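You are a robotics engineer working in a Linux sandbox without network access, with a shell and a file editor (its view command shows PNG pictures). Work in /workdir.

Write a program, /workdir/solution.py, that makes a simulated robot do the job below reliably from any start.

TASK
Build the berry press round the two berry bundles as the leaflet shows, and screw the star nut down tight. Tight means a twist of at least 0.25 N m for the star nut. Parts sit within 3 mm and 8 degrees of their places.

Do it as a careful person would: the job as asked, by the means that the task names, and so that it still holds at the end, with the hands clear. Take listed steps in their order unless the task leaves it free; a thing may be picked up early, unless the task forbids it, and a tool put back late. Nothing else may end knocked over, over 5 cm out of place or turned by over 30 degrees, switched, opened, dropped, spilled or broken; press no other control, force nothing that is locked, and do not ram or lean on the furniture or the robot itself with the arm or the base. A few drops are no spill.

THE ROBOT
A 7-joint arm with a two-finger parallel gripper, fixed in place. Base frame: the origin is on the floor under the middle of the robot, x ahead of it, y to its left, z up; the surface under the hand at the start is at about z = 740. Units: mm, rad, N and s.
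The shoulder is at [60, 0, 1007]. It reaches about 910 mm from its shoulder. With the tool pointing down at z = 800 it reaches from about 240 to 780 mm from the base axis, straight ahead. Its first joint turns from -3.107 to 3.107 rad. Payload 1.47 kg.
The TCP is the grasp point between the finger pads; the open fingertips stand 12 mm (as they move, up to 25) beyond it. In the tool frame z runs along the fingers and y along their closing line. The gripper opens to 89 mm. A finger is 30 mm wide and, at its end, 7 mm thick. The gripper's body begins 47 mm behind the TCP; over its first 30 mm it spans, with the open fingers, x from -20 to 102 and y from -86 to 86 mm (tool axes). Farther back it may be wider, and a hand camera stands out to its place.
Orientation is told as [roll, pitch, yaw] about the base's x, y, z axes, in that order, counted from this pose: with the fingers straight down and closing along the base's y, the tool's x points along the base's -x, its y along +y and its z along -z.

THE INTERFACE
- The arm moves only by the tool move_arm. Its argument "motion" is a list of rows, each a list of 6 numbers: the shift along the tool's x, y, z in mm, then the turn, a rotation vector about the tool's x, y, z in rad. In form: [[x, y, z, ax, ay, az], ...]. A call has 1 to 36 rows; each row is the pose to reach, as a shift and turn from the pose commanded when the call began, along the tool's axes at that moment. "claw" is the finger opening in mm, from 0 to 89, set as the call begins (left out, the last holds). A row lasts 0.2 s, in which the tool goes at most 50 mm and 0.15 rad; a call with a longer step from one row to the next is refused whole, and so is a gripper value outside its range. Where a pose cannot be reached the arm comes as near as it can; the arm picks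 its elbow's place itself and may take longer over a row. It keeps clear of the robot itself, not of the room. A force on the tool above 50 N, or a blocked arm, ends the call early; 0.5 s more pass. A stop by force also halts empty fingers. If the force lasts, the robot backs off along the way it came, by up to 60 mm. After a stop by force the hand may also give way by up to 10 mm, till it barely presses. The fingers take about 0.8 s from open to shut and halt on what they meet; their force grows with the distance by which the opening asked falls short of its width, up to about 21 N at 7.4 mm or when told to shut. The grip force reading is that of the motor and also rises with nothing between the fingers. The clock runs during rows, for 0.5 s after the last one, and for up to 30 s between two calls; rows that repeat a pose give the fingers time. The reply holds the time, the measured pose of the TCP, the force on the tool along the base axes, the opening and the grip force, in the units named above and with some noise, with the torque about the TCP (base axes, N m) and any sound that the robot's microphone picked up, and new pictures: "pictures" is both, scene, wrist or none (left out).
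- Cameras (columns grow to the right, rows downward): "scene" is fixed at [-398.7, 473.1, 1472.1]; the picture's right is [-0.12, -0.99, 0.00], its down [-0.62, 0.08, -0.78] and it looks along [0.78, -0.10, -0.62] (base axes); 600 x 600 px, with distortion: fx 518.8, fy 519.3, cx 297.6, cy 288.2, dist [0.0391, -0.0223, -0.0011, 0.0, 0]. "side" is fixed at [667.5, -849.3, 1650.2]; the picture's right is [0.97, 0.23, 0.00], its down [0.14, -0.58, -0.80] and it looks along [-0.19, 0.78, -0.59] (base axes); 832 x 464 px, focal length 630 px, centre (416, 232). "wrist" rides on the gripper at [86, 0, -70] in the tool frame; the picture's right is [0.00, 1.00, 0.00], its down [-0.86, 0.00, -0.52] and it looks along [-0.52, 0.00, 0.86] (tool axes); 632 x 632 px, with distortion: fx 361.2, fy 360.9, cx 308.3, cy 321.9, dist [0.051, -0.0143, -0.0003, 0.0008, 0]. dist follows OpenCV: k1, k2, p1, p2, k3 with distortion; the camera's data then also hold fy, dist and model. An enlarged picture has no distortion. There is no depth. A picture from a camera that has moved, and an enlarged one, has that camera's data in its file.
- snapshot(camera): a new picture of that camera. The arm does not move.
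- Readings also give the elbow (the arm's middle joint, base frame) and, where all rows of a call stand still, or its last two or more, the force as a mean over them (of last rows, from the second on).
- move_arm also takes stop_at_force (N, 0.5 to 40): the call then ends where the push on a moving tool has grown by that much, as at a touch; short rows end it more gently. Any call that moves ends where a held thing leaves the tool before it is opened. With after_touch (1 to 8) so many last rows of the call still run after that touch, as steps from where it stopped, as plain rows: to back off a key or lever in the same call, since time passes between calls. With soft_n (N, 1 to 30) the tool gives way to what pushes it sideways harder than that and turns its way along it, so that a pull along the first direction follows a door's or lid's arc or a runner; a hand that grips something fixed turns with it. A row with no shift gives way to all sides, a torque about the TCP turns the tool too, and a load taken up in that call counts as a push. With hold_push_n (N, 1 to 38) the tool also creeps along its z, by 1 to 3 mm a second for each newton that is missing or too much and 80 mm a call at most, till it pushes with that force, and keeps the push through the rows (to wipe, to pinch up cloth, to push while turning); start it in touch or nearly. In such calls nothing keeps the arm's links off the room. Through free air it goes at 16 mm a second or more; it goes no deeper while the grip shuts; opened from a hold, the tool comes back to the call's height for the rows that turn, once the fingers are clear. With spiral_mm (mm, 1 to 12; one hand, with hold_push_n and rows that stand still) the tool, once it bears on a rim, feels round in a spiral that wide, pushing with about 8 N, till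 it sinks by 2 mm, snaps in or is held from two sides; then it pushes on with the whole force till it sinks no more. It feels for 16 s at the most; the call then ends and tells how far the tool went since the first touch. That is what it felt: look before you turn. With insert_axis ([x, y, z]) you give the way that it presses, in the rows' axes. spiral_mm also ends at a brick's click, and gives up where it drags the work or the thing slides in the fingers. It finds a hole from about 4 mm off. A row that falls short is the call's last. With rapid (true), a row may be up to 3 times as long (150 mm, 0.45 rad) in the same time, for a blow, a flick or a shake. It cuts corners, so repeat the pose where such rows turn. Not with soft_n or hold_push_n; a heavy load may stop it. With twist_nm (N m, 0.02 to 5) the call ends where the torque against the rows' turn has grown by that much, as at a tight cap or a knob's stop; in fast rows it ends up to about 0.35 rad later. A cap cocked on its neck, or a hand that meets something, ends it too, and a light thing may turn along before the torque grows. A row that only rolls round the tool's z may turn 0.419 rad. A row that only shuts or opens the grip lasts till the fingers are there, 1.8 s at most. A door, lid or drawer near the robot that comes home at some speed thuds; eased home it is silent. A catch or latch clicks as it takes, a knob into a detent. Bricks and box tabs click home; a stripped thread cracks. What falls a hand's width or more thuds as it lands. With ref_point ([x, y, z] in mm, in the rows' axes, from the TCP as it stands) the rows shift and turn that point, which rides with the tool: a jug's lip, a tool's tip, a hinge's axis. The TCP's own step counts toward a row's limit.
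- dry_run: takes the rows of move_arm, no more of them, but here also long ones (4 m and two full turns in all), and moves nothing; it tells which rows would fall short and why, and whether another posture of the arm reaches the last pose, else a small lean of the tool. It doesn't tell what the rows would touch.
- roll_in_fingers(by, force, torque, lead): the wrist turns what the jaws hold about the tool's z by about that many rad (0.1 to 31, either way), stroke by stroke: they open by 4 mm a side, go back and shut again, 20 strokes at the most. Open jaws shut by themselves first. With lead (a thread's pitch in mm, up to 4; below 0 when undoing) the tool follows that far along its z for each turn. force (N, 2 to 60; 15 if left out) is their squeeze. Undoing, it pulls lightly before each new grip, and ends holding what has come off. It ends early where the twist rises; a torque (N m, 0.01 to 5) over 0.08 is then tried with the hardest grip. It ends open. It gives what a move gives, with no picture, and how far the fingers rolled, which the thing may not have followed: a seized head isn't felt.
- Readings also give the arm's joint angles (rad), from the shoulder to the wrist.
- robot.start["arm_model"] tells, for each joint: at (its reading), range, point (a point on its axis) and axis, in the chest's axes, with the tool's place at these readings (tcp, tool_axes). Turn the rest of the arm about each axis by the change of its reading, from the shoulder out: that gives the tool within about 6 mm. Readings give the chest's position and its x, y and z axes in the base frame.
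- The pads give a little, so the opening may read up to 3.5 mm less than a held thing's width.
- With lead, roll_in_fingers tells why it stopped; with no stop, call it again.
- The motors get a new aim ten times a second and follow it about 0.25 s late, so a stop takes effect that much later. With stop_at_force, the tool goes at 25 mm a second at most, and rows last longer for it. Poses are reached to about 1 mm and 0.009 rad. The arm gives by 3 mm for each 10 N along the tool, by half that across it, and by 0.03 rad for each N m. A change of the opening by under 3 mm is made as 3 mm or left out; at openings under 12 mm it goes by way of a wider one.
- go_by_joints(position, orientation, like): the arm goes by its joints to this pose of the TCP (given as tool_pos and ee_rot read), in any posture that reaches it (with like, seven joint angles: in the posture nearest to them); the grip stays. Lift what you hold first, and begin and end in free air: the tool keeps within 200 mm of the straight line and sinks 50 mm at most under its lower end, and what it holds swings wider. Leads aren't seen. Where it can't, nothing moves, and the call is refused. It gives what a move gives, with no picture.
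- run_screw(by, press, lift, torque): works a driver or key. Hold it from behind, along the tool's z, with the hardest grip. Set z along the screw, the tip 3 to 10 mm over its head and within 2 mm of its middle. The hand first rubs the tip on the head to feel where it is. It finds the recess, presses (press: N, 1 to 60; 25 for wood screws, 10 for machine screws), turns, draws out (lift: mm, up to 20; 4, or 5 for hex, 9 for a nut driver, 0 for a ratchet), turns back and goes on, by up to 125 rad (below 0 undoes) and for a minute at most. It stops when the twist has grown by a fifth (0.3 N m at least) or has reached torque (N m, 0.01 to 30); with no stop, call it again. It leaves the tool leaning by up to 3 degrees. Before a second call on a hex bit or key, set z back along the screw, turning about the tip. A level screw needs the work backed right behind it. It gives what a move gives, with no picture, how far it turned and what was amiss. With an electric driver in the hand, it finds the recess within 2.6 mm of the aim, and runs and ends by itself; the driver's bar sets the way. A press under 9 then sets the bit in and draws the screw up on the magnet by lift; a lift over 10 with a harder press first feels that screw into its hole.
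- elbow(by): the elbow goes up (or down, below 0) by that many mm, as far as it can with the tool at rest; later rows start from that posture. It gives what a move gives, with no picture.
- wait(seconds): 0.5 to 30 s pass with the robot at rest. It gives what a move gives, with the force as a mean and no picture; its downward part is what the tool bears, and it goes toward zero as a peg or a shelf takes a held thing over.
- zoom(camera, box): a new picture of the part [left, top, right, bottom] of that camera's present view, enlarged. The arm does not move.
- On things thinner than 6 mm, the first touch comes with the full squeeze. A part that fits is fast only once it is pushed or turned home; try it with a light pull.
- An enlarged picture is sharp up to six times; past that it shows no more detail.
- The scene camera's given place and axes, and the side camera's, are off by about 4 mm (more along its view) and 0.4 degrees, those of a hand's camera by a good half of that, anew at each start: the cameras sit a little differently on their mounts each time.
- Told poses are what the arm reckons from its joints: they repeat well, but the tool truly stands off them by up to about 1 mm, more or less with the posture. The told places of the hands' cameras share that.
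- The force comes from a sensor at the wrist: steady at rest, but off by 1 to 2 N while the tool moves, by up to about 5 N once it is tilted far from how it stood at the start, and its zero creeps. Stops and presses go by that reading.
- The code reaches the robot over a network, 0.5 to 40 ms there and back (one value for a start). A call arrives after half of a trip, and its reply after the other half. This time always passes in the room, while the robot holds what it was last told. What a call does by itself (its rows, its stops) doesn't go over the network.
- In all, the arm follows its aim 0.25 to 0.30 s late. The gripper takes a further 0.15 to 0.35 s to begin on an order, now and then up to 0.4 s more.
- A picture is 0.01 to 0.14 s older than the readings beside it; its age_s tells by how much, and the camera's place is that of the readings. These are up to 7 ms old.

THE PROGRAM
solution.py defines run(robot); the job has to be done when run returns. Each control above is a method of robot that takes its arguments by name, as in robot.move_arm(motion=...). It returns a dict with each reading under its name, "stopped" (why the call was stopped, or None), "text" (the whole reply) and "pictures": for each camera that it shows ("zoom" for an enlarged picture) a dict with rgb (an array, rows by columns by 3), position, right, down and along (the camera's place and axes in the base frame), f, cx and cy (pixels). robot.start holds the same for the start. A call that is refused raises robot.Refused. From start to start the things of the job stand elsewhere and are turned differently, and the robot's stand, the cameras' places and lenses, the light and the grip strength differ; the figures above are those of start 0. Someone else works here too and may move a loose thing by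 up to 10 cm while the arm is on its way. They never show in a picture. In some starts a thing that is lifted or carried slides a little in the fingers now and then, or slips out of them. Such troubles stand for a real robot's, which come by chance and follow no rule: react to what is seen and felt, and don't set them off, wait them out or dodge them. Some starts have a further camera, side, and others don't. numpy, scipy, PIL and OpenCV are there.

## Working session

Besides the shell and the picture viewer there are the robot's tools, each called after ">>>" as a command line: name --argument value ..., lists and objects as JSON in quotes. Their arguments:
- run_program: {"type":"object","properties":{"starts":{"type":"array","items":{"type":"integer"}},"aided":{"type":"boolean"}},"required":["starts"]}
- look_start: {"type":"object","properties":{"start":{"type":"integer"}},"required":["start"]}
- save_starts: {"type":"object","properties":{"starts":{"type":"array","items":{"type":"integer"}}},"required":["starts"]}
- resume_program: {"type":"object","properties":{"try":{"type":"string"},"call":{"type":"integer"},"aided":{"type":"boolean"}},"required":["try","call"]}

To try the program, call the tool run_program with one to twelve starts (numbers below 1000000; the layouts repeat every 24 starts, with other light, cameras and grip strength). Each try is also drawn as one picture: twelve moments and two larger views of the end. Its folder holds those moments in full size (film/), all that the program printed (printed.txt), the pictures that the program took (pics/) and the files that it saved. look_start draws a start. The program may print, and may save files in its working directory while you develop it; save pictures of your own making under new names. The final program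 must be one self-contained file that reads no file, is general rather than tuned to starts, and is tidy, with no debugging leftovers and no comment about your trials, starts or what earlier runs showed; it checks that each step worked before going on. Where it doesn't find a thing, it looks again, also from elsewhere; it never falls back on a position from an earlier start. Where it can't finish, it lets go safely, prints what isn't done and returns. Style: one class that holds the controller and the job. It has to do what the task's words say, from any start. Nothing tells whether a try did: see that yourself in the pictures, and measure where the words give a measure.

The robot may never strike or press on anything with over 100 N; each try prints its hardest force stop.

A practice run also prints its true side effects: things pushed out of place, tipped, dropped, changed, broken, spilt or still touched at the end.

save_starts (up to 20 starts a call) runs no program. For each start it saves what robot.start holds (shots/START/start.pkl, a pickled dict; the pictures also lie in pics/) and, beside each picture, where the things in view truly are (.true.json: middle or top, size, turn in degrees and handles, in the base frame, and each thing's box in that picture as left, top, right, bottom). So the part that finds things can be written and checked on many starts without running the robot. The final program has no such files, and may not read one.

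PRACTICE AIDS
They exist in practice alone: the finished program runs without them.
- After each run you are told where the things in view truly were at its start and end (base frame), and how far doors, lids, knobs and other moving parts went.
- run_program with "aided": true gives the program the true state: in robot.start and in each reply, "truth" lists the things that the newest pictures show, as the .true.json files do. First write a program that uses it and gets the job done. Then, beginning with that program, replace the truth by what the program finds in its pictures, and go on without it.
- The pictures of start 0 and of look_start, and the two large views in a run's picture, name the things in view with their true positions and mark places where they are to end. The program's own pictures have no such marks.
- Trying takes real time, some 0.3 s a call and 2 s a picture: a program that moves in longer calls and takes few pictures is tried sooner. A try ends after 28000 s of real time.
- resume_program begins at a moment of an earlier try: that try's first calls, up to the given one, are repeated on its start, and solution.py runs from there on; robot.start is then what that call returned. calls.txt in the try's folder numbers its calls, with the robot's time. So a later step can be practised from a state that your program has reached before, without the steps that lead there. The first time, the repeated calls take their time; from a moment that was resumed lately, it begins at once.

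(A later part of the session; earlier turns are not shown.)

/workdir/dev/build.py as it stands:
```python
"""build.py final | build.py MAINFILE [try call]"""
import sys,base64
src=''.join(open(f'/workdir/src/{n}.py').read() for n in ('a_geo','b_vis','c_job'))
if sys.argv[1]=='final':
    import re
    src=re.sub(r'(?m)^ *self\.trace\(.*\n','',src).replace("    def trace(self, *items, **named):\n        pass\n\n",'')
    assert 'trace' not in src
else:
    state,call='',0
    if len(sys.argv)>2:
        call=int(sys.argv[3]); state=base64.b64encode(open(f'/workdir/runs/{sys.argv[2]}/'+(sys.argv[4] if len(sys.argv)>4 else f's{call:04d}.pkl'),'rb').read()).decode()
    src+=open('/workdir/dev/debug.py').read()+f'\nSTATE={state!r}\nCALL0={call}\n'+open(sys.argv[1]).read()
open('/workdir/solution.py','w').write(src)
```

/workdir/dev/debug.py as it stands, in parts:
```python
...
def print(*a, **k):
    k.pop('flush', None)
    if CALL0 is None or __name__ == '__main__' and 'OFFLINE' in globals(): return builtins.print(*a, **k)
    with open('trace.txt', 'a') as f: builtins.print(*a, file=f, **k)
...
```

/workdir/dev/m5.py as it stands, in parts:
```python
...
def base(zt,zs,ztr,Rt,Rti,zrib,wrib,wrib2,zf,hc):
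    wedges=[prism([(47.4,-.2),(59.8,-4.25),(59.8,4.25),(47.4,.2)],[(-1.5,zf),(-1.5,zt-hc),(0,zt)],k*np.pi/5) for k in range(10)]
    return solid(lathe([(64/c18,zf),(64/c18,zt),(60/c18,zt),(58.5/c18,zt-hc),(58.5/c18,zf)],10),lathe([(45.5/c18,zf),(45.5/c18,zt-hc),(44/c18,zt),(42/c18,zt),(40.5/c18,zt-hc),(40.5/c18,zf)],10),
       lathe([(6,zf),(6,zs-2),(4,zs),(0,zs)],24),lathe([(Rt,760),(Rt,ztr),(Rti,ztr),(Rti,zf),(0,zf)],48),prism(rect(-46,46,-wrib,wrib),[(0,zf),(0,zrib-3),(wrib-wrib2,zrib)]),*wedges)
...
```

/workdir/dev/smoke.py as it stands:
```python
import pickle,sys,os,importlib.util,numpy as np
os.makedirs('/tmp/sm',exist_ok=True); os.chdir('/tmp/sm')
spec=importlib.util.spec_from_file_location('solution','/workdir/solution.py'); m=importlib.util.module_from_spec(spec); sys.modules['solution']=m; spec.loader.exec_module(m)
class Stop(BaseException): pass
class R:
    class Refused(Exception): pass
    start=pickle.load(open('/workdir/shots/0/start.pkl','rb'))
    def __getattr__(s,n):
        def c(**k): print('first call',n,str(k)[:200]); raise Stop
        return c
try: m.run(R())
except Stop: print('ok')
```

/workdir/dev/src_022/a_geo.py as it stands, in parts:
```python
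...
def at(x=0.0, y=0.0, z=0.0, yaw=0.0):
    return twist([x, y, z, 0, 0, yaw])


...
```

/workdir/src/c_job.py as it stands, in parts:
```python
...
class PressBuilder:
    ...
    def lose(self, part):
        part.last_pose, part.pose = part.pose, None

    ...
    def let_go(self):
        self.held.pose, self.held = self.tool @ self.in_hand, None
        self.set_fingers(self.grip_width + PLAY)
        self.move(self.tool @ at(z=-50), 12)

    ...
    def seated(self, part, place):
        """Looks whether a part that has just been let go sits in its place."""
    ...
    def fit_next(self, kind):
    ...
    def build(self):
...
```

```bash
cd /workdir; for r in 019_start103 021_start116 021_start121; do echo $r; grep "top hoop" runs/$r/trace.txt | cut -c1-190 | head -32; done
```

```text
019_start103
DROPS [('black hoop', 0), ('stave', 6), ('stave', 9), ('top hoop', 0)]
#21 t30 surveyed top hoop score=1.96 all=[1.96 1.94 1.96 1.95] <640 250 740 y-7 t0> | err [0.69 -1.06 0.50] yaw 0 tilt 0/0
== #510 top hoop cpu 243
#513 t905 inspect top hoop quality=0.74 share=0.95 <639 250 740 y-6 t0> | err [-0.17 -0.72 0.67] yaw 1 tilt 0/0
#513 t905 plan top hoop plan=[<-29 47 32 y32 t0> 15.80 base 8.10 5.92]
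#516 t909 confirm top hoop quality=0.96 mean=0.85 | err [0.06 -0.63 0.52] yaw -0 tilt 0/0
#520 t914 confirm top hoop quality=0.94 mean=0.88 | err [0.08 -0.57 0.53] yaw -0 tilt 0/0
#521 t916 gripped top hoop width=15.80 opening=15.10 force=28.20
  #524 DROP top hoop <648 255 862 y-7 t0> from base <60 -177 122 y-52 t0>
#538 t945 found top hoop quality=0.83 share=0.93 <642 282 739 y-7 t0> | err [3.24 31.26 -0.74] yaw -0 tilt 0/0
#541 t964 inspect top hoop quality=0.74 share=0.96 <642 283 740 y-7 t0> | err [3.30 31.69 0.55] yaw 0 tilt 0/0
#541 t964 plan top hoop plan=[<-29 47 32 y-148 t0> 15.80 base 8.10 5.93]
#545 t969 confirm top hoop quality=0.92 mean=0.83 | err [3.17 31.72 0.39] yaw 0 tilt 0/0
#549 t974 confirm top hoop quality=0.90 mean=0.85 | err [3.10 31.80 0.21] yaw -0 tilt 0/0
#550 t976 gripped top hoop width=15.80 opening=15.10 force=27.40
#559 t1006 held top hoop quality=0.94 tried=[0.94] slid=[0.2 0.6 0.3 | 0.1 0.3 -0.4] | err [-157.81 86.86 185.31] yaw -38 tilt 0/0
#563 t1012 held top hoop quality=0.94 tried=[0.94] slid=[-0.3 -0.4 0.1 | 0.1 -0.0 0.0] | err [-157.42 87.25 130.21] yaw -38 tilt 0/0
#564 t1014 lowered top hoop left=[0.08 -0.47 0.22] force=[-0.10 0.10 -2.70]
#568 t1018 seated top hoop quality=0.97 off=[-0.9 0.6 0.1 | 0.1 0.0 0.2] | err [-158.08 86.45 108.54] yaw -38 tilt 0/0
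021_start116
#21 t31 surveyed top hoop score=1.64 all=[1.62 1.62 1.64 1.63] <841 306 740 y157 t0> | err [1.73 1.04 0.50] yaw 1 tilt 0/0
== #483 top hoop cpu 223
#488 t869 inspect top hoop quality=0.71 share=0.94 <840 305 740 y157 t0> | err [0.68 0.35 0.87] yaw 1 tilt 0/0
#488 t869 plan top hoop plan=[<9 56 33 y180 t30> 15.80 None 0.00 9.49]
#491 t878 confirm top hoop quality=0.87 mean=0.82 | err [0.53 0.42 0.87] yaw 1 tilt 0/0
#495 t883 confirm top hoop quality=0.83 mean=0.82 | err [0.48 0.46 1.03] yaw 0 tilt 0/0
#496 t885 gripped top hoop width=15.80 opening=14.80 force=20.70
#506 t921 held top hoop quality=0.93 tried=[0.93] slid=[-0.7 0.0 -0.0 | 0.9 0.1 -2.2] | err [-479.85 286.83 29.67] yaw -4 tilt 0/0
#508 t925 lowered top hoop left=[-0.30 0.44 0.57] force=[-0.20 0.20 -1.60]
#513 t931 inspect top hoop quality=0.79 share=0.96 <362 591 741 y150 t0> | err [-477.07 285.87 1.19] yaw -6 tilt 0/0
#513 t931 plan top hoop plan=[<-29 47 32 y32 t0> 15.80 base 8.10 5.78]
#516 t935 confirm top hoop quality=0.90 mean=0.85 | err [-477.33 285.82 1.07] yaw -6 tilt 0/0
#520 t940 confirm top hoop quality=0.94 mean=0.87 | err [-477.39 285.76 1.10] yaw -6 tilt 0/0
#521 t942 gripped top hoop width=15.80 opening=15.30 force=20.90
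#535 t960 found top hoop quality=0.77 share=0.88 <363 599 740 y154 t0> | err [-475.97 293.72 0.52] yaw -2 tilt 0/0
#538 t994 inspect top hoop quality=0.80 share=0.96 <363 599 740 y154 t0> | err [-476.15 293.66 0.84] yaw -2 tilt 0/0
#538 t994 plan top hoop plan=[<-29 47 32 y-148 t0> 15.80 base 8.10 5.78]
#542 t999 confirm top hoop quality=0.92 mean=0.86 | err [-476.39 293.68 0.34] yaw -2 tilt 0/0
#546 t1004 confirm top hoop quality=0.86 mean=0.86 | err [-476.38 293.67 0.59] yaw -2 tilt 0/0
#547 t1006 gripped top hoop width=15.80 opening=15.30 force=20.50
#554 t1028 held top hoop quality=0.94 tried=[0.94] slid=[0.3 0.3 0.0 | -0.1 0.4 -0.4] | err [-357.80 105.81 185.05] yaw -21 tilt 0/1
#558 t1034 held top hoop quality=0.95 tried=[0.95] slid=[0.3 -0.1 -0.1 | -0.0 -0.0 0.1] | err [-359.15 106.37 132.13] yaw -21 tilt 0/0
#560 t1038 lowered top hoop left=[0.96 0.75 1.09] force=[-0.30 1.00 -2.60]
#564 t1042 seated top hoop quality=0.95 off=[1.1 3.4 0.2 | -0.0 0.1 0.3] | err [-0.57 1.21 -0.08] yaw 0 tilt 0/0
#567 t1045 inspect top hoop quality=0.77 share=0.90 <485 412 848 y-45 t0> | err [0.65 0.91 -0.02] yaw 0 tilt 0/0
#567 t1045 plan top hoop plan=None
#570 t1050 inspect top hoop quality=0.76 share=0.89 <485 412 848 y-45 t0> | err [0.53 0.86 -0.05] yaw 0 tilt 0/0
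#570 t1050 plan top hoop plan=None
  #570 FAIL the top hoop cannot be gripped
RuntimeError: the top hoop cannot be gripped
021_start121
DROPS [('black hoop', 0), ('bundle', 1), ('nut', 0), ('stave', 4), ('top hoop', 0)]
#21 t30 surveyed top hoop score=1.58 all=[1.55 1.57 1.57 1.58] <705 268 740 y102 t0> | err [0.64 -0.21 0.50] yaw -1 tilt 0/0
== #456 top hoop cpu 216
#459 t812 inspect top hoop quality=0.76 share=0.89 <704 268 740 y102 t0> | err [0.03 -0.44 0.78] yaw -1 tilt 0/0
#459 t812 plan top hoop plan=[<-29 47 32 y-148 t0> 15.80 base 8.10 5.74]
#462 t816 confirm top hoop quality=0.89 mean=0.84 | err [0.29 -0.30 0.16] yaw 0 tilt 0/0
#466 t820 confirm top hoop quality=0.68 mean=0.79 | err [0.25 -0.25 0.44] yaw 0 tilt 0/0
#467 t823 gripped top hoop width=15.80 opening=15.30 force=27.60
  #470 DROP top hoop <709 269 863 y103 t0> from base <62 -210 123 y58 t0>
#484 t851 found top hoop quality=0.84 share=0.88 <709 265 739 y112 t0> | err [4.87 -2.56 -0.31] yaw 9 tilt 0/0
#487 t884 inspect top hoop quality=0.80 share=0.96 <709 266 740 y112 t0> | err [5.02 -2.13 0.86] yaw 9 tilt 0/0
#487 t884 plan top hoop plan=[<-29 47 32 y-148 t0> 15.80 base 8.10 5.78]
#491 t889 confirm top hoop quality=0.91 mean=0.85 | err [5.17 -2.11 0.50] yaw 9 tilt 0/0
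#495 t893 confirm top hoop quality=0.88 mean=0.87 | err [5.17 -2.12 0.45] yaw 9 tilt 0/0
#496 t895 gripped top hoop width=15.80 opening=15.30 force=27.60
#503 t915 held top hoop quality=0.94 tried=[0.94] slid=[0.1 -0.8 0.3 | -0.0 0.0 0.2] | err [-187.23 106.11 185.07] yaw 32 tilt 0/0
#507 t921 held top hoop quality=0.96 tried=[0.96] slid=[-0.1 0.1 -0.0 | -0.0 0.0 -0.0] | err [-187.01 106.44 131.18] yaw 32 tilt 0/0
#508 t924 lowered top hoop left=[-0.16 -0.19 -0.48] force=[-0.60 0.60 -1.40]
#512 t928 seated top hoop quality=0.97 off=[0.5 -0.7 -0.1 | 0.0 0.1 0.3] | err [0.29 0.10 -0.54] yaw 0 tilt 0/0
```

```bash
cd /workdir; cat > dev/m_slide.py <<'E'
def main(b):
    part = [t for t in b.things if t.kind == 'top hoop'][0]
    place = part.place; part.place = None
    if b.seated(part, place): part.place = place
    b.fit_next('top hoop')
E
ls runs/022_start127/s04*.pkl; python dev/build.py dev/m_slide.py 022_start127 419
```

```text
runs/022_start127/s0419.pkl
runs/022_start127/s0442.pkl
```

>>> resume_program --try "022_start127" --call 419 --aided true

```text
start 127: the program ran to its end; ended at 858 s after 48 calls; force stops 0; side effects: none; picture: runs/025_start127/film.png
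truly, at the start (base frame, mm): berry bundle middle [183.0, 357.0, 776.0], turned -4.0 degrees; berry bundle middle [558.0, 474.0, 776.0], turned 67.0 degrees; oak stave middle [131.0, 536.0, 798.0], turned -36.0 degrees; oak stave middle [167.0, 511.0, 798.0], turned -36.0 degrees; oak stave middle [203.0, 485.0, 798.0], turned -36.0 degrees; oak stave middle [239.0, 459.0, 798.0], turned -36.0 degrees; oak stave middle [274.0, 434.0, 798.0], turned -36.0 degrees; oak stave middle [434.0, 135.0, 798.0], turned -27.0 degrees; oak stave middle [473.0, 115.0, 798.0], turned -27.0 degrees; oak stave middle [512.0, 95.0, 798.0], turned -27.0 degrees; oak stave middle [551.0, 75.0, 798.0], turned -27.0 degrees; oak stave middle [590.0, 55.0, 798.0], turned -27.0 degrees; black hoop middle [426.0, 564.0, 747.0], turned 143.0 degrees; rimmed top hoop middle [639.0, 251.0, 748.0], turned -7.0 degrees; pressing plate middle [715.0, 14.0, 760.0], turned -107.0 degrees; pressing block middle [114.0, 441.0, 751.0], turned -67.0 degrees
truly, at the end (base frame, mm): berry bundle middle [464.0, 355.0, 798.0], turned 135.0 degrees; berry bundle middle [498.0, 322.0, 798.0], turned -45.0 degrees; oak stave middle [527.0, 363.0, 812.0], turned -153.0 degrees; oak stave middle [518.0, 303.0, 812.0], turned 135.0 degrees; oak stave middle [489.0, 288.0, 812.0], turned -81.0 degrees; oak stave middle [434.0, 316.0, 812.0], turned -153.0 degrees; oak stave middle [430.0, 347.0, 812.0], turned -9.0 degrees; oak stave middle [503.0, 383.0, 812.0], turned 63.0 degrees; oak stave middle [472.0, 390.0, 812.0], turned -80.0 degrees; oak stave middle [445.0, 376.0, 812.0], turned 135.0 degrees; oak stave middle [457.0, 293.0, 812.0], turned 63.0 degrees; oak stave middle [532.0, 331.0,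 812.0], turned -9.0 degrees; black hoop middle [480.0, 339.0, 787.0], turned 135.0 degrees; rimmed top hoop middle [482.0, 337.0, 857.0], turned -47.0 degrees; pressing plate middle [715.0, 14.0, 760.0], turned -107.0 degrees; pressing block middle [114.0, 441.0, 751.0], turned -67.0 degrees
DONE
```

```bash
cd /workdir; d=$(ls -d runs/* | tail -1); echo $d; cut -c1-210 $d/trace.txt | head -60
```

```text
runs/025_start127
#421 t794 seated top hoop quality=0.94 off=[1.0 0.9 0.3 | 0.0 0.1 -14.0] | err [-0.70 0.49 -0.18] yaw -0 tilt 0/0
== #421 top hoop cpu 3
#424 t797 inspect top hoop quality=0.75 share=0.88 <478 339 848 y120 t0> | err [-0.93 0.44 -0.18] yaw -1 tilt 0/0
#427 t800 confirm top hoop quality=0.92 mean=0.85 | err [-0.87 0.54 -0.37] yaw -1 tilt 0/1
#431 t805 confirm top hoop quality=0.96 mean=0.87 | err [-0.88 0.43 -0.37] yaw -0 tilt 0/0
#432 t807 gripped top hoop width=16 opening=16.10 force=21.60
#439 t818 inspect top hoop quality=0.73 share=0.86 <484 344 849 y131 t1> | err [-1.29 0.76 0.39] yaw -0 tilt 0/1
#442 t822 confirm top hoop quality=0.92 mean=0.85 | err [-1.18 0.77 -0.35] yaw -0 tilt 0/1
#446 t827 confirm top hoop quality=0.99 mean=0.86 | err [-1.10 0.71 -0.41] yaw -0 tilt 0/0
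#447 t829 gripped top hoop width=16 opening=16.10 force=21.30
#453 t838 inspect top hoop quality=0.75 share=0.88 <482 338 848 y133 t0> | err [-1.39 0.53 -0.21] yaw -0 tilt 0/0
#456 t844 confirm top hoop quality=0.94 mean=0.85 | err [-1.35 0.60 -0.36] yaw -0 tilt 0/1
#460 t849 confirm top hoop quality=0.97 mean=0.87 | err [-1.30 0.65 -0.29] yaw 0 tilt 0/0
#461 t851 gripped top hoop width=16 opening=16.10 force=21.00
#467 t858 inspect top hoop quality=0.72 share=0.88 <481 337 848 y-47 t0> | err [-0.97 0.40 -0.16] yaw -0 tilt 0/0
```

```bash
cd /workdir; cat > dev/m_plate.py <<'E'
def main(b):
    part = [t for t in b.things if t.kind == 'plate'][0]
    print('opening', b.opening)
    b.held = part; b.grip_width = 34; b.in_hand = inv(b.tool) @ b.base.pose @ at(z=126)
    b.let_go(); b.lose(part)
    b.build()
E
python dev/build.py dev/m_plate.py 022_start128 545 s0525.pkl
```

```text
(no output)
```

>>> resume_program --try "022_start128" --call 545 --aided true

```text
start 128: the program ran to its end; ended at 1292 s after 69 calls; force stops 0; side effects: none; picture: runs/026_start128/film.png
truly, at the start (base frame, mm): berry bundle middle [171.0, 344.0, 776.0], turned 59.0 degrees; berry bundle middle [113.0, 598.0, 776.0], turned -39.0 degrees; oak stave middle [172.0, 463.0, 798.0], turned -48.0 degrees; oak stave middle [201.0, 430.0, 798.0], turned -48.0 degrees; oak stave middle [230.0, 397.0, 798.0], turned -48.0 degrees; oak stave middle [260.0, 365.0, 798.0], turned -48.0 degrees; oak stave middle [289.0, 332.0, 798.0], turned -48.0 degrees; oak stave middle [525.0, 60.0, 798.0], turned -45.0 degrees; oak stave middle [557.0, 29.0, 798.0], turned -45.0 degrees; oak stave middle [588.0, -3.0, 798.0], turned -45.0 degrees; oak stave middle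 [619.0, -34.0, 798.0], turned -45.0 degrees; oak stave middle [650.0, -65.0, 798.0], turned -45.0 degrees; black hoop middle [428.0, 426.0, 747.0], turned -167.0 degrees; rimmed top hoop middle [730.0, 195.0, 748.0], turned 45.0 degrees; pressing plate middle [862.0, 110.0, 760.0], turned -68.0 degrees; pressing block middle [347.0, 273.0, 751.0], turned -178.0 degrees
truly, at the end (base frame, mm): berry bundle middle [499.0, 320.0, 798.0], turned 135.0 degrees; berry bundle middle [533.0, 287.0, 798.0], turned -45.0 degrees; oak stave middle [493.0, 258.0, 812.0], turned -118.0 degrees; oak stave middle [465.0, 312.0, 812.0], turned 171.0 degrees; oak stave middle [479.0, 340.0, 812.0], turned -46.0 degrees; oak stave middle [508.0, 355.0, 812.0], turned -81.0 degrees; oak stave middle [540.0, 351.0, 812.0], turned -117.0 degrees; oak stave middle [470.0, 281.0, 812.0], turned 27.0 degrees; oak stave middle [525.0, 253.0, 812.0], turned 99.0 degrees; oak stave middle [553.0, 267.0, 812.0], turned -45.0 degrees; oak stave middle [568.0, 296.0, 812.0], turned -9.0 degrees; oak stave middle [562.0, 328.0, 812.0], turned 27.0 degrees; black hoop middle [516.0, 304.0, 787.0], turned 136.0 degrees; rimmed top hoop middle [516.0, 303.0, 857.0], turned 135.0 degrees; pressing plate middle [517.0, 304.0, 854.0], turned -27.0 degrees; pressing block middle [516.0, 305.0, 885.0], turned -45.0 degrees
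DONE
```

```bash
cd /workdir; d=$(ls -d runs/* | tail -1); echo $d; cut -c1-210 $d/trace.txt | head -60
```

```text
runs/026_start128
opening 12.0
== #547 plate cpu 2
#559 t1023 found plate quality=0.85 share=0.95 <517 304 834 y82 t0> | err [-0.28 0.25 0.09] yaw -71 tilt 0/0
#562 t1046 inspect plate quality=0.98 share=0.96 <517 304 834 y82 t0> | err [-0.08 0.25 0.07] yaw -71 tilt 0/0
== #562 block cpu 25
#565 t1049 inspect block quality=0.97 share=0.72 <347 273 740 y3 t0> | err [-0.35 -0.05 -0.07] yaw 1 tilt 0/0
#565 t1049 plan block plan=[<0 0 24 y-90 t0> 70 base 0.50 0.58]
#569 t1057 confirm block quality=0.96 mean=0.96 | err [-0.24 -0.01 0.11] yaw 1 tilt 0/1
#573 t1061 confirm block quality=0.95 mean=0.96 | err [-0.28 -0.18 0.32] yaw 1 tilt 0/0
#574 t1063 gripped block width=70 opening=70.00 force=27.60
#579 t1072 held block quality=0.97 slid=[0.3 -0.5 -0.1 | 0.0 -0.7 -0.0] | err [0.62 1.05 0.71] yaw 0 tilt 0/1
#579 t1072 base base quality=0.72 off=[0.1 0.4 0.0 | 0.1 -0.0 -0.0]
#581 t1078 lowered block left=[-0.31 0.53 0.49] force=[0.20 -0.80 0.10]
#585 t1081 seated block quality=0.96 off=[0.6 -0.1 0.9 | 0.0 -0.0 -0.0] | err [-0.14 -0.17 1.12] yaw 0 tilt 0/0
== #585 nut cpu 31
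#589 t1088 inspect nut quality=0.98 share=0.76 <409 211 740 y43 t0>
#589 t1088 plan nut plan=[<0 0 28 y180 t0> 43 base 0.00 3.26]
#594 t1093 confirm nut quality=0.93 mean=0.95
#598 t1098 confirm nut quality=0.92 mean=0.93
#599 t1100 gripped nut width=43 opening=43.20 force=27.70
#604 t1106 held nut quality=0.94 slid=[0.7 0.5 -0.2 | -0.2 0.3 0.0]
#604 t1106 base base quality=0.69 off=[0.1 0.2 1.2 | 0.0 -0.0 -0.1]
#605 t1108 lowered nut left=[-0.59 0.55 -0.20] force=[-0.10 -0.70 -0.80]
  #606 STOP move_arm stopped in row 5: the force on the tool changed by as much as was asked; the commanded pose now lies on the row's line, as far along as the tool got [0.3, -1.5, -3.6]
#607 t1116 turned nut h=164.95 angle=4.95 moment=[0.02 0.34 0.03]
  #608 STOP move_arm stopped in row 13: the force on the tool changed by as much as was asked; the commanded pose now lies on the row's line, as far along as the tool got [1.7, -2.7, 0.5]
#608 t1120 pulled nut rise=0.00 force=[1.70 -2.70 0.50]
#610 t1176 rolled  by=12.57 z=189.90 stopped=None
#611 t1230 rolled  by=12.57 z=186.80 stopped=None
  #612 STOP roll_in_fingers the twist at the wrist rose to the torque asked for [-0.3, -0.6, 0.4]
#612 t1278 rolled  by=7.64 z=183.90 stopped=the twist at the wrist rose to the torque asked for
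  #613 STOP roll_in_fingers the twist at the wrist rose to the torque asked for [-0.7, -0.5, 0.2]
#613 t1291 rolled  by=0.00 z=184.00 stopped=the twist at the wrist rose to the torque asked for
```

```bash
cd /workdir; rm -rf dev/src_027; cp -r src dev/src_027; python dev/build.py final; python dev/unused.py; python dev/smoke.py; awk 'length>120' solution.py; wc -l solution.py; grep -n "trace\|truth\|pickle\|open(" solution.py; cp solution.py dev/final_027.py
```

```text
unused var outline_search score
unused var outline_search score
unused var outline_search score
undefined set()
missing attrs set()
first call go_by_joints {'position': [611.1379019309885, 115.83562053766872, 1195.489192607924], 'orientation': [1.244196967675748e-08, 0.5426705699803862, -2.934692474332169], 'like': [0.20670585616342257, -0.09229964226249
ok
1661 solution.py
```

>>> run_program --starts '[216,217,218,219,220,221,222,223,224,225,226,227]' --aided false

```text
start 216: the program ran to its end; ended at 1098 s after 519 calls; force stops 0; side effects: none; picture: runs/027_start216/film.png
truly, at the start (base frame, mm): berry bundle middle [391.0, 761.0, 776.0], turned 166.0 degrees; berry bundle middle [95.0, 619.0, 776.0], turned -177.0 degrees; oak stave middle [129.0, 537.0, 798.0], turned -61.0 degrees; oak stave middle [151.0, 499.0, 798.0], turned -61.0 degrees; oak stave middle [172.0, 460.0, 798.0], turned -61.0 degrees; oak stave middle [193.0, 421.0, 798.0], turned -61.0 degrees; oak stave middle [214.0, 383.0, 798.0], turned -61.0 degrees; oak stave middle [491.0, 196.0, 798.0], turned -49.0 degrees; oak stave middle [519.0, 162.0, 798.0], turned -49.0 degrees; oak stave middle [548.0, 129.0, 798.0], turned -49.0 degrees; oak stave middle [577.0, 96.0, 798.0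], turned -49.0 degrees; oak stave middle [606.0, 63.0, 798.0], turned -49.0 degrees; black hoop middle [412.0, 558.0, 747.0], turned -41.0 degrees; rimmed top hoop middle [734.0, 162.0, 748.0], turned 175.0 degrees; pressing plate middle [710.0, -74.0, 760.0], turned 98.0 degrees; pressing block middle [372.0, 250.0, 751.0], turned 55.0 degrees
truly, at the end (base frame, mm): berry bundle middle [462.0, 358.0, 798.0], turned -45.0 degrees; berry bundle middle [429.0, 392.0, 798.0], turned 134.0 degrees; oak stave middle [497.0, 366.0, 812.0], turned 171.0 degrees; oak stave middle [454.0, 323.0, 812.0], turned -81.0 degrees; oak stave middle [394.0, 382.0, 812.0], turned 171.0 degrees; oak stave middle [437.0, 426.0, 812.0], turned -80.0 degrees; oak stave middle [470.0, 421.0, 812.0], turned -117.0 degrees; oak stave middle [408.0, 411.0, 812.0], turned 135.0 degrees; oak stave middle [399.0, 351.0, 812.0], turned 26.0 degrees; oak stave middle [422.0, 328.0, 812.0], turned 63.0 degrees; oak stave middle [482.0, 338.0, 812.0], turned -45.0 degrees; oak stave middle [492.0, 398.0, 812.0], turned 27.0 degrees; black hoop middle [446.0, 375.0, 787.0], turned -45.0 degrees; rimmed top hoop middle [446.0, 375.0, 857.0], turned 135.0 degrees; pressing plate middle [445.0, 374.0, 854.0], turned 150.0 degrees; pressing block middle [445.0, 375.0, 885.0], turned 136.0 degrees
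The press is built and the star nut is tight.

start 217: the program ran to its end; ended at 1168 s after 559 calls; force stops 0; side effects: none; picture: runs/027_start217/film.png
truly, at the start (base frame, mm): berry bundle middle [351.0, 388.0, 776.0], turned -70.0 degrees; berry bundle middle [133.0, 670.0, 776.0], turned -39.0 degrees; oak stave middle [161.0, 546.0, 798.0], turned -30.0 degrees; oak stave middle [199.0, 524.0, 798.0], turned -30.0 degrees; oak stave middle [237.0, 502.0, 798.0], turned -30.0 degrees; oak stave middle [276.0, 480.0, 798.0], turned -30.0 degrees; oak stave middle [314.0, 458.0, 798.0], turned -30.0 degrees; oak stave middle [565.0, 110.0, 798.0], turned -52.0 degrees; oak stave middle [592.0, 75.0, 798.0], turned -52.0 degrees; oak stave middle [619.0, 40.0, 798.0], turned -52.0 degrees; oak stave middle [646.0, 5.0, 798.0], turned -52.0 degrees; oak stave middle [672.0, -30.0, 798.0], turned -52.0 degrees; black hoop middle [344.0, 708.0, 747.0], turned -63.0 degrees; rimmed top hoop middle [704.0, 268.0, 748.0], turned 103.0 degrees; pressing plate middle [835.0, 111.0, 760.0], turned -65.0 degrees; pressing block middle [385.0, 263.0, 751.0], turned -131.0 degrees
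truly, at the end (base frame, mm): berry bundle middle [500.0, 392.0, 798.0], turned 134.0 degrees; berry bundle middle [533.0, 356.0, 798.0], turned -46.0 degrees; oak stave middle [525.0, 323.0, 812.0], turned -80.0 degrees; oak stave middle [493.0, 328.0, 812.0], turned -117.0 degrees; oak stave middle [465.0, 383.0, 812.0], turned -9.0 degrees; oak stave middle [479.0, 411.0, 812.0], turned -45.0 degrees; oak stave middle [508.0, 426.0, 812.0], turned -81.0 degrees; oak stave middle [539.0, 421.0, 812.0], turned 63.0 degrees; oak stave middle [471.0, 352.0, 812.0], turned 27.0 degrees; oak stave middle [553.0, 338.0, 812.0], turned -45.0 degrees; oak stave middle [567.0, 366.0, 812.0], turned -9.0 degrees; oak stave middle [562.0, 398.0, 812.0], turned 28.0 degrees; black hoop middle [515.0, 375.0, 787.0], turned -45.0 degrees; rimmed top hoop middle [517.0, 376.0, 857.0], turned 135.0 degrees; pressing plate middle [517.0, 375.0, 854.0], turned -36.0 degrees; pressing block middle [516.0, 375.0, 885.0], turned 135.0 degrees
The press is built and the star nut is tight.

start 218: the program ran to its end; ended at 1023 s after 468 calls; force stops 0; side effects: none; picture: runs/027_start218/film.png
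truly, at the start (base frame, mm): berry bundle middle [408.0, 277.0, 776.0], turned -170.0 degrees; berry bundle middle [335.0, 370.0, 776.0], turned 57.0 degrees; oak stave middle [152.0, 540.0, 798.0], turned -54.0 degrees; oak stave middle [178.0, 504.0, 798.0], turned -54.0 degrees; oak stave middle [204.0, 469.0, 798.0], turned -54.0 degrees; oak stave middle [230.0, 433.0, 798.0], turned -54.0 degrees; oak stave middle [256.0, 397.0, 798.0], turned -54.0 degrees; oak stave middle [563.0, 121.0, 798.0], turned -71.0 degrees; oak stave middle [577.0, 80.0, 798.0], turned -71.0 degrees; oak stave middle [592.0, 38.0, 798.0], turned -71.0 degrees; oak stave middle [606.0, -3.0, 798.0], turned -71.0 degrees; oak stave middle [620.0, -45.0, 798.0], turned -71.0 degrees; black hoop middle [431.0, 477.0, 747.0], turned 35.0 degrees; rimmed top hoop middle [736.0, 214.0, 748.0], turned 43.0 degrees; pressing plate middle [868.0, 128.0, 760.0], turned 79.0 degrees; pressing block middle [464.0, 170.0, 751.0], turned 95.0 degrees
truly, at the end (base frame, mm): berry bundle middle [500.0, 322.0, 798.0], turned 134.0 degrees; berry bundle middle [532.0, 288.0, 798.0], turned -45.0 degrees; oak stave middle [568.0, 296.0, 812.0], turned 171.0 degrees; oak stave middle [466.0, 312.0, 812.0], turned 171.0 degrees; oak stave middle [479.0, 340.0, 812.0], turned -46.0 degrees; oak stave middle [508.0, 355.0, 812.0], turned -81.0 degrees; oak stave middle [540.0, 350.0, 812.0], turned -117.0 degrees; oak stave middle [471.0, 281.0, 812.0], turned 27.0 degrees; oak stave middle [493.0, 258.0, 812.0], turned -117.0 degrees; oak stave middle [524.0, 253.0, 812.0], turned -81.0 degrees; oak stave middle [553.0, 268.0, 812.0], turned -44.0 degrees; oak stave middle [562.0, 327.0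, 812.0], turned 27.0 degrees; black hoop middle [516.0, 304.0, 787.0], turned -45.0 degrees; rimmed top hoop middle [519.0, 305.0, 857.0], turned 136.0 degrees; pressing plate middle [516.0, 305.0, 854.0], turned 93.0 degrees; pressing block middle [516.0, 304.0, 885.0], turned 136.0 degrees
The press is built and the star nut is tight.

start 219: the program ran to its end; ended at 978 s after 453 calls; force stops 0; side effects: none; picture: runs/027_start219/film.png
truly, at the start (base frame, mm): berry bundle middle [186.0, 579.0, 776.0], turned -123.0 degrees; berry bundle middle [523.0, 421.0, 776.0], turned 62.0 degrees; oak stave middle [232.0, 364.0, 798.0], turned -43.0 degrees; oak stave middle [264.0, 334.0, 798.0], turned -43.0 degrees; oak stave middle [296.0, 304.0, 798.0], turned -43.0 degrees; oak stave middle [329.0, 274.0, 798.0], turned -43.0 degrees; oak stave middle [361.0, 244.0, 798.0], turned -43.0 degrees; oak stave middle [578.0, 102.0, 798.0], turned -45.0 degrees; oak stave middle [609.0, 71.0, 798.0], turned -45.0 degrees; oak stave middle [640.0, 39.0, 798.0], turned -45.0 degrees; oak stave middle [671.0, 8.0, 798.0], turned -45.0 degrees; oak stave middle [701.0, -23.0, 798.0], turned -45.0 degrees; black hoop middle [358.0, 503.0, 747.0], turned -25.0 degrees; rimmed top hoop middle [707.0, 200.0, 748.0], turned -118.0 degrees; pressing plate middle [849.0, 125.0, 760.0], turned 50.0 degrees; pressing block middle [165.0, 485.0, 751.0], turned -150.0 degrees
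truly, at the end (base frame, mm): berry bundle middle [499.0, 321.0, 798.0], turned 134.0 degrees; berry bundle middle [533.0, 287.0, 798.0], turned -45.0 degrees; oak stave middle [470.0, 281.0, 812.0], turned -153.0 degrees; oak stave middle [465.0, 312.0, 812.0], turned -9.0 degrees; oak stave middle [508.0, 355.0, 812.0], turned -81.0 degrees; oak stave middle [540.0, 350.0, 812.0], turned -117.0 degrees; oak stave middle [480.0, 341.0, 812.0], turned -45.0 degrees; oak stave middle [493.0, 257.0, 812.0], turned 63.0 degrees; oak stave middle [524.0, 253.0, 812.0], turned 99.0 degrees; oak stave middle [553.0, 267.0, 812.0], turned -45.0 degrees; oak stave middle [568.0, 296.0, 812.0], turned -9.0 degrees; oak stave middle [563.0, 328.0, 812.0], turned 27.0 degrees; black hoop middle [516.0, 305.0, 787.0], turned -45.0 degrees; rimmed top hoop middle [517.0, 305.0, 857.0], turned -45.0 degrees; pressing plate middle [516.0, 303.0, 854.0], turned 64.0 degrees; pressing block middle [516.0, 304.0, 885.0], turned 135.0 degrees
The press is built and the star nut is tight.

start 220: the program ran to its end; ended at 1061 s after 511 calls; force stops 0; side effects: none; picture: runs/027_start220/film.png
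truly, at the start (base frame, mm): berry bundle middle [122.0, 731.0, 776.0], turned 65.0 degrees; berry bundle middle [95.0, 450.0, 776.0], turned -148.0 degrees; oak stave middle [160.0, 483.0, 798.0], turned -37.0 degrees; oak stave middle [195.0, 457.0, 798.0], turned -37.0 degrees; oak stave middle [231.0, 431.0, 798.0], turned -37.0 degrees; oak stave middle [266.0, 405.0, 798.0], turned -37.0 degrees; oak stave middle [302.0, 379.0, 798.0], turned -37.0 degrees; oak stave middle [472.0, 132.0, 798.0], turned -40.0 degrees; oak stave middle [506.0, 104.0, 798.0], turned -40.0 degrees; oak stave middle [540.0, 76.0, 798.0], turned -40.0 degrees; oak stave middle [574.0, 48.0, 798.0], turned -40.0 degrees; oak stave middle [608.0, 20.0, 798.0], turned -40.0 degrees; black hoop middle [283.0, 614.0, 747.0], turned 72.0 degrees; rimmed top hoop middle [635.0, 235.0, 748.0], turned 62.0 degrees; pressing plate middle [776.0, 69.0, 760.0], turned 167.0 degrees; pressing block middle [183.0, 342.0, 751.0], turned -169.0 degrees
truly, at the end (base frame, mm): berry bundle middle [461.0, 358.0, 798.0], turned -45.0 degrees; berry bundle middle [429.0, 392.0, 798.0], turned 135.0 degrees; oak stave middle [482.0, 338.0, 812.0], turned -45.0 degrees; oak stave middle [422.0, 328.0, 812.0], turned -116.0 degrees; oak stave middle [399.0, 351.0, 812.0], turned -153.0 degrees; oak stave middle [409.0, 411.0, 812.0], turned -45.0 degrees; oak stave middle [437.0, 426.0, 812.0], turned -81.0 degrees; oak stave middle [469.0, 421.0, 812.0], turned 63.0 degrees; oak stave middle [394.0, 383.0, 812.0], turned -10.0 degrees; oak stave middle [453.0, 324.0, 812.0], turned 99.0 degrees; oak stave middle [497.0, 367.0, 812.0], turned -9.0 degrees; oak stave middle [492.0, 398.0,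 812.0], turned 27.0 degrees; black hoop middle [446.0, 375.0, 787.0], turned -45.0 degrees; rimmed top hoop middle [445.0, 375.0, 857.0], turned 134.0 degrees; pressing plate middle [446.0, 375.0, 854.0], turned -145.0 degrees; pressing block middle [446.0, 375.0, 885.0], turned 135.0 degrees
The press is built and the star nut is tight.

start 221: the program ran to its end; ended at 1245 s after 579 calls; force stops 0; side effects: none; picture: runs/027_start221/film.png
truly, at the start (base frame, mm): berry bundle middle [574.0, 412.0, 776.0], turned 115.0 degrees; berry bundle middle [204.0, 505.0, 776.0], turned 178.0 degrees; oak stave middle [309.0, 413.0, 798.0], turned -39.0 degrees; oak stave middle [343.0, 385.0, 798.0], turned -39.0 degrees; oak stave middle [377.0, 357.0, 798.0], turned -39.0 degrees; oak stave middle [412.0, 330.0, 798.0], turned -39.0 degrees; oak stave middle [446.0, 302.0, 798.0], turned -39.0 degrees; oak stave middle [742.0, 33.0, 798.0], turned -65.0 degrees; oak stave middle [761.0, -7.0, 798.0], turned -65.0 degrees; oak stave middle [780.0, -47.0, 798.0], turned -65.0 degrees; oak stave middle [798.0, -87.0, 798.0], turned -65.0 degrees; oak stave middle [817.0, -126.0, 798.0], turned -65.0 degrees; black hoop middle [385.0, 622.0, 747.0], turned -129.0 degrees; rimmed top hoop middle [885.0, 97.0, 748.0], turned 54.0 degrees; pressing plate middle [718.0, 157.0, 760.0], turned 138.0 degrees; pressing block middle [536.0, 356.0, 751.0], turned 136.0 degrees
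truly, at the end (base frame, mm): berry bundle middle [639.0, 252.0, 798.0], turned -46.0 degrees; berry bundle middle [605.0, 286.0, 798.0], turned 134.0 degrees; oak stave middle [586.0, 305.0, 812.0], turned 135.0 degrees; oak stave middle [645.0, 315.0, 812.0], turned -117.0 degrees; oak stave middle [614.0, 320.0, 812.0], turned 98.0 degrees; oak stave middle [571.0, 276.0, 812.0], turned -9.0 degrees; oak stave middle [576.0, 245.0, 812.0], turned 27.0 degrees; oak stave middle [599.0, 222.0, 812.0], turned -118.0 degrees; oak stave middle [630.0, 218.0, 812.0], turned -81.0 degrees; oak stave middle [659.0, 232.0, 812.0], turned -45.0 degrees; oak stave middle [673.0, 260.0, 812.0], turned -9.0 degrees; oak stave middle [669.0, 292.0, 812.0], turned 27.0 degrees; black hoop middle [622.0, 268.0, 787.0], turned 135.0 degrees; rimmed top hoop middle [623.0, 268.0, 857.0], turned 135.0 degrees; pressing plate middle [622.0, 268.0, 854.0], turned 160.0 degrees; pressing block middle [622.0, 269.0, 885.0], turned 135.0 degrees
The press is built and the star nut is tight.

start 222: the program ran to its end; ended at 1229 s after 569 calls; force stops 0; side effects: none; picture: runs/027_start222/film.png
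truly, at the start (base frame, mm): berry bundle middle [495.0, 646.0, 776.0], turned -18.0 degrees; berry bundle middle [256.0, 610.0, 776.0], turned -73.0 degrees; oak stave middle [207.0, 521.0, 798.0], turned -63.0 degrees; oak stave middle [227.0, 482.0, 798.0], turned -63.0 degrees; oak stave middle [248.0, 443.0, 798.0], turned -63.0 degrees; oak stave middle [268.0, 404.0, 798.0], turned -63.0 degrees; oak stave middle [288.0, 365.0, 798.0], turned -63.0 degrees; oak stave middle [610.0, 0.0, 798.0], turned -50.0 degrees; oak stave middle [638.0, -34.0, 798.0], turned -50.0 degrees; oak stave middle [666.0, -67.0, 798.0], turned -50.0 degrees; oak stave middle [694.0, -101.0, 798.0], turned -50.0 degrees; oak stave middle [722.0, -135.0, 798.0], turned -50.0 degrees; black hoop middle [476.0, 454.0, 747.0], turned -55.0 degrees; rimmed top hoop middle [688.0, 192.0, 748.0], turned -138.0 degrees; pressing plate middle [762.0, 51.0, 760.0], turned -73.0 degrees; pressing block middle [390.0, 234.0, 751.0], turned -172.0 degrees
truly, at the end (base frame, mm): berry bundle middle [568.0, 253.0, 798.0], turned -45.0 degrees; berry bundle middle [535.0, 285.0, 798.0], turned 134.0 degrees; oak stave middle [500.0, 276.0, 812.0], turned 172.0 degrees; oak stave middle [598.0, 292.0, 812.0], turned 27.0 degrees; oak stave middle [515.0, 305.0, 812.0], turned -45.0 degrees; oak stave middle [544.0, 320.0, 812.0], turned -81.0 degrees; oak stave middle [575.0, 315.0, 812.0], turned -117.0 degrees; oak stave middle [506.0, 246.0, 812.0], turned 27.0 degrees; oak stave middle [528.0, 223.0, 812.0], turned -117.0 degrees; oak stave middle [560.0, 218.0, 812.0], turned -81.0 degrees; oak stave middle [588.0, 232.0, 812.0], turned -46.0 degrees; oak stave middle [603.0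, 261.0, 812.0], turned -10.0 degrees; black hoop middle [552.0, 268.0, 787.0], turned -45.0 degrees; rimmed top hoop middle [553.0, 270.0, 857.0], turned -45.0 degrees; pressing plate middle [551.0, 269.0, 854.0], turned -53.0 degrees; pressing block middle [551.0, 269.0, 885.0], turned 134.0 degrees
The press is built and the star nut is tight.

start 223: the program ran to its end; ended at 1151 s after 544 calls; force stops 0; side effects: none; picture: runs/027_start223/film.png
truly, at the start (base frame, mm): berry bundle middle [183.0, 357.0, 776.0], turned -4.0 degrees; berry bundle middle [558.0, 474.0, 776.0], turned 67.0 degrees; oak stave middle [131.0, 536.0, 798.0], turned -36.0 degrees; oak stave middle [167.0, 511.0, 798.0], turned -36.0 degrees; oak stave middle [203.0, 485.0, 798.0], turned -36.0 degrees; oak stave middle [238.0, 459.0, 798.0], turned -36.0 degrees; oak stave middle [274.0, 434.0, 798.0], turned -36.0 degrees; oak stave middle [433.0, 135.0, 798.0], turned -27.0 degrees; oak stave middle [473.0, 115.0, 798.0], turned -27.0 degrees; oak stave middle [512.0, 95.0, 798.0], turned -27.0 degrees; oak stave middle [551.0, 75.0, 798.0], turned -27.0 degrees; oak stave middle [590.0, 55.0, 798.0], turned -27.0 degrees; black hoop middle [426.0, 564.0, 747.0], turned 143.0 degrees; rimmed top hoop middle [639.0, 251.0, 748.0], turned -7.0 degrees; pressing plate middle [715.0, 14.0, 760.0], turned -107.0 degrees; pressing block middle [113.0, 441.0, 751.0], turned -67.0 degrees
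truly, at the end (base frame, mm): berry bundle middle [465.0, 356.0, 798.0], turned 134.0 degrees; berry bundle middle [498.0, 322.0, 798.0], turned -46.0 degrees; oak stave middle [527.0, 363.0, 812.0], turned -153.0 degrees; oak stave middle [517.0, 302.0, 812.0], turned 135.0 degrees; oak stave middle [489.0, 288.0, 812.0], turned -80.0 degrees; oak stave middle [435.0, 316.0, 812.0], turned -153.0 degrees; oak stave middle [430.0, 348.0, 812.0], turned -10.0 degrees; oak stave middle [504.0, 386.0, 812.0], turned 63.0 degrees; oak stave middle [472.0, 391.0, 812.0], turned -81.0 degrees; oak stave middle [444.0, 376.0, 812.0], turned 135.0 degrees; oak stave middle [458.0, 293.0, 812.0], turned 63.0 degrees; oak stave middle [532.0, 332.0, 812.0], turned -10.0 degrees; black hoop middle [482.0, 339.0, 787.0], turned 134.0 degrees; rimmed top hoop middle [481.0, 339.0, 857.0], turned -45.0 degrees; pressing plate middle [481.0, 340.0, 854.0], turned -89.0 degrees; pressing block middle [481.0, 339.0, 885.0], turned -45.0 degrees
The press is built and the star nut is tight.

start 224: the program ran to its end; ended at 1037 s after 486 calls; force stops 0; side effects: none; picture: runs/027_start224/film.png
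truly, at the start (base frame, mm): berry bundle middle [171.0, 344.0, 776.0], turned 59.0 degrees; berry bundle middle [113.0, 598.0, 776.0], turned -39.0 degrees; oak stave middle [172.0, 463.0, 798.0], turned -48.0 degrees; oak stave middle [201.0, 430.0, 798.0], turned -48.0 degrees; oak stave middle [230.0, 397.0, 798.0], turned -48.0 degrees; oak stave middle [260.0, 365.0, 798.0], turned -48.0 degrees; oak stave middle [289.0, 332.0, 798.0], turned -48.0 degrees; oak stave middle [525.0, 60.0, 798.0], turned -45.0 degrees; oak stave middle [557.0, 29.0, 798.0], turned -45.0 degrees; oak stave middle [588.0, -3.0, 798.0], turned -45.0 degrees; oak stave middle [619.0, -34.0, 798.0], turned -45.0 degrees; oak stave middle [650.0, -65.0, 798.0], turned -45.0 degrees; black hoop middle [428.0, 426.0, 747.0], turned -167.0 degrees; rimmed top hoop middle [730.0, 195.0, 748.0], turned 45.0 degrees; pressing plate middle [862.0, 110.0, 760.0], turned -68.0 degrees; pressing block middle [347.0, 273.0, 751.0], turned -178.0 degrees
truly, at the end (base frame, mm): berry bundle middle [500.0, 321.0, 798.0], turned 135.0 degrees; berry bundle middle [534.0, 288.0, 798.0], turned -45.0 degrees; oak stave middle [493.0, 258.0, 812.0], turned -116.0 degrees; oak stave middle [465.0, 312.0, 812.0], turned 171.0 degrees; oak stave middle [480.0, 341.0, 812.0], turned -45.0 degrees; oak stave middle [508.0, 356.0, 812.0], turned -81.0 degrees; oak stave middle [540.0, 350.0, 812.0], turned -117.0 degrees; oak stave middle [471.0, 281.0, 812.0], turned 27.0 degrees; oak stave middle [525.0, 253.0, 812.0], turned 100.0 degrees; oak stave middle [553.0, 267.0, 812.0], turned -45.0 degrees; oak stave middle [568.0, 295.0, 812.0], turned -9.0 degrees; oak stave middle [562.0, 327.0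, 812.0], turned 27.0 degrees; black hoop middle [517.0, 304.0, 787.0], turned 134.0 degrees; rimmed top hoop middle [518.0, 305.0, 857.0], turned 137.0 degrees; pressing plate middle [517.0, 304.0, 854.0], turned -54.0 degrees; pressing block middle [516.0, 304.0, 885.0], turned 134.0 degrees
The press is built and the star nut is tight.

start 225: the program ran to its end; ended at 1035 s after 489 calls; force stops 0; side effects: none; picture: runs/027_start225/film.png
truly, at the start (base frame, mm): berry bundle middle [284.0, 240.0, 776.0], turned -113.0 degrees; berry bundle middle [134.0, 454.0, 776.0], turned -77.0 degrees; oak stave middle [230.0, 430.0, 798.0], turned -51.0 degrees; oak stave middle [258.0, 396.0, 798.0], turned -51.0 degrees; oak stave middle [286.0, 362.0, 798.0], turned -51.0 degrees; oak stave middle [314.0, 328.0, 798.0], turned -51.0 degrees; oak stave middle [342.0, 294.0, 798.0], turned -51.0 degrees; oak stave middle [606.0, 42.0, 798.0], turned -43.0 degrees; oak stave middle [638.0, 12.0, 798.0], turned -43.0 degrees; oak stave middle [670.0, -18.0, 798.0], turned -43.0 degrees; oak stave middle [703.0, -48.0, 798.0], turned -43.0 degrees; oak stave middle [735.0, -77.0, 798.0], turned -43.0 degrees; black hoop middle [491.0, 461.0, 747.0], turned 38.0 degrees; rimmed top hoop middle [744.0, 111.0, 748.0], turned 36.0 degrees; pressing plate middle [836.0, -35.0, 760.0], turned -79.0 degrees; pressing block middle [465.0, 151.0, 751.0], turned -11.0 degrees
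truly, at the end (base frame, mm): berry bundle middle [568.0, 251.0, 798.0], turned -45.0 degrees; berry bundle middle [535.0, 286.0, 798.0], turned 134.0 degrees; oak stave middle [506.0, 245.0, 812.0], turned -153.0 degrees; oak stave middle [500.0, 276.0, 812.0], turned -9.0 degrees; oak stave middle [515.0, 304.0, 812.0], turned -45.0 degrees; oak stave middle [544.0, 320.0, 812.0], turned -81.0 degrees; oak stave middle [575.0, 314.0, 812.0], turned -117.0 degrees; oak stave middle [528.0, 222.0, 812.0], turned 63.0 degrees; oak stave middle [560.0, 217.0, 812.0], turned 99.0 degrees; oak stave middle [588.0, 232.0, 812.0], turned -44.0 degrees; oak stave middle [603.0, 261.0, 812.0], turned -9.0 degrees; oak stave middle [598.0, 292.0, 812.0], turned 27.0 degrees; black hoop middle [552.0, 267.0, 787.0], turned -45.0 degrees; rimmed top hoop middle [552.0, 268.0, 857.0], turned 136.0 degrees; pressing plate middle [552.0, 269.0, 854.0], turned -57.0 degrees; pressing block middle [552.0, 269.0, 885.0], turned -44.0 degrees
The press is built and the star nut is tight.

start 226: the program ran to its end; ended at 1002 s after 462 calls; force stops 0; side effects: none; picture: runs/027_start226/film.png
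truly, at the start (base frame, mm): berry bundle middle [235.0, 316.0, 776.0], turned -25.0 degrees; berry bundle middle [267.0, 625.0, 776.0], turned -160.0 degrees; oak stave middle [186.0, 499.0, 798.0], turned -49.0 degrees; oak stave middle [215.0, 465.0, 798.0], turned -49.0 degrees; oak stave middle [244.0, 432.0, 798.0], turned -49.0 degrees; oak stave middle [273.0, 399.0, 798.0], turned -49.0 degrees; oak stave middle [302.0, 366.0, 798.0], turned -49.0 degrees; oak stave middle [599.0, 44.0, 798.0], turned -45.0 degrees; oak stave middle [630.0, 13.0, 798.0], turned -45.0 degrees; oak stave middle [661.0, -18.0, 798.0], turned -45.0 degrees; oak stave middle [692.0, -49.0, 798.0], turned -45.0 degrees; oak stave middle [723.0, -80.0, 798.0], turned -45.0 degrees; black hoop middle [429.0, 541.0, 747.0], turned -68.0 degrees; rimmed top hoop middle [753.0, 104.0, 748.0], turned -92.0 degrees; pressing plate middle [885.0, -134.0, 760.0], turned -173.0 degrees; pressing block middle [347.0, 280.0, 751.0], turned -101.0 degrees
truly, at the end (base frame, mm): berry bundle middle [535.0, 285.0, 798.0], turned 134.0 degrees; berry bundle middle [569.0, 252.0, 798.0], turned -45.0 degrees; oak stave middle [505.0, 245.0, 812.0], turned -153.0 degrees; oak stave middle [500.0, 277.0, 812.0], turned 172.0 degrees; oak stave middle [515.0, 306.0, 812.0], turned -45.0 degrees; oak stave middle [543.0, 319.0, 812.0], turned -81.0 degrees; oak stave middle [575.0, 315.0, 812.0], turned -117.0 degrees; oak stave middle [528.0, 223.0, 812.0], turned 63.0 degrees; oak stave middle [560.0, 217.0, 812.0], turned 99.0 degrees; oak stave middle [588.0, 232.0, 812.0], turned -46.0 degrees; oak stave middle [603.0, 260.0, 812.0], turned -9.0 degrees; oak stave middle [598.0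, 292.0, 812.0], turned 27.0 degrees; black hoop middle [551.0, 270.0, 787.0], turned -45.0 degrees; rimmed top hoop middle [553.0, 269.0, 857.0], turned -45.0 degrees; pressing plate middle [552.0, 268.0, 854.0], turned -140.0 degrees; pressing block middle [551.0, 269.0, 885.0], turned -45.0 degrees
The press is built and the star nut is tight.

start 227: the program ran to its end; ended at 1062 s after 490 calls; force stops 0; side effects: none; picture: runs/027_start227/film.png
truly, at the start (base frame, mm): berry bundle middle [253.0, 343.0, 776.0], turned -143.0 degrees; berry bundle middle [226.0, 494.0, 776.0], turned -120.0 degrees; oak stave middle [319.0, 374.0, 798.0], turned -47.0 degrees; oak stave middle [349.0, 342.0, 798.0], turned -47.0 degrees; oak stave middle [378.0, 310.0, 798.0], turned -47.0 degrees; oak stave middle [408.0, 277.0, 798.0], turned -47.0 degrees; oak stave middle [438.0, 245.0, 798.0], turned -47.0 degrees; oak stave middle [662.0, 6.0, 798.0], turned -45.0 degrees; oak stave middle [693.0, -25.0, 798.0], turned -45.0 degrees; oak stave middle [724.0, -56.0, 798.0], turned -45.0 degrees; oak stave middle [756.0, -87.0, 798.0], turned -45.0 degrees; oak stave middle [787.0, -118.0, 798.0], turned -45.0 degrees; black hoop middle [487.0, 543.0, 747.0], turned 53.0 degrees; rimmed top hoop middle [732.0, 92.0, 748.0], turned 136.0 degrees; pressing plate middle [870.0, -17.0, 760.0], turned 160.0 degrees; pressing block middle [528.0, 4.0, 751.0], turned -52.0 degrees
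truly, at the end (base frame, mm): berry bundle middle [606.0, 215.0, 798.0], turned 134.0 degrees; berry bundle middle [638.0, 181.0, 798.0], turned -45.0 degrees; oak stave middle [576.0, 175.0, 812.0], turned -153.0 degrees; oak stave middle [586.0, 234.0, 812.0], turned -45.0 degrees; oak stave middle [646.0, 245.0, 812.0], turned -117.0 degrees; oak stave middle [614.0, 249.0, 812.0], turned 99.0 degrees; oak stave middle [571.0, 206.0, 812.0], turned -9.0 degrees; oak stave middle [599.0, 151.0, 812.0], turned -116.0 degrees; oak stave middle [630.0, 147.0, 812.0], turned -81.0 degrees; oak stave middle [659.0, 161.0, 812.0], turned -45.0 degrees; oak stave middle [673.0, 190.0, 812.0], turned -9.0 degrees; oak stave middle [669.0, 221.0, 812.0], turned 27.0 degrees; black hoop middle [622.0, 199.0, 787.0], turned -45.0 degrees; rimmed top hoop middle [624.0, 198.0, 857.0], turned 134.0 degrees; pressing plate middle [622.0, 198.0, 854.0], turned -174.0 degrees; pressing block middle [622.0, 197.0, 885.0], turned -45.0 degrees
The press is built and the star nut is tight.
```

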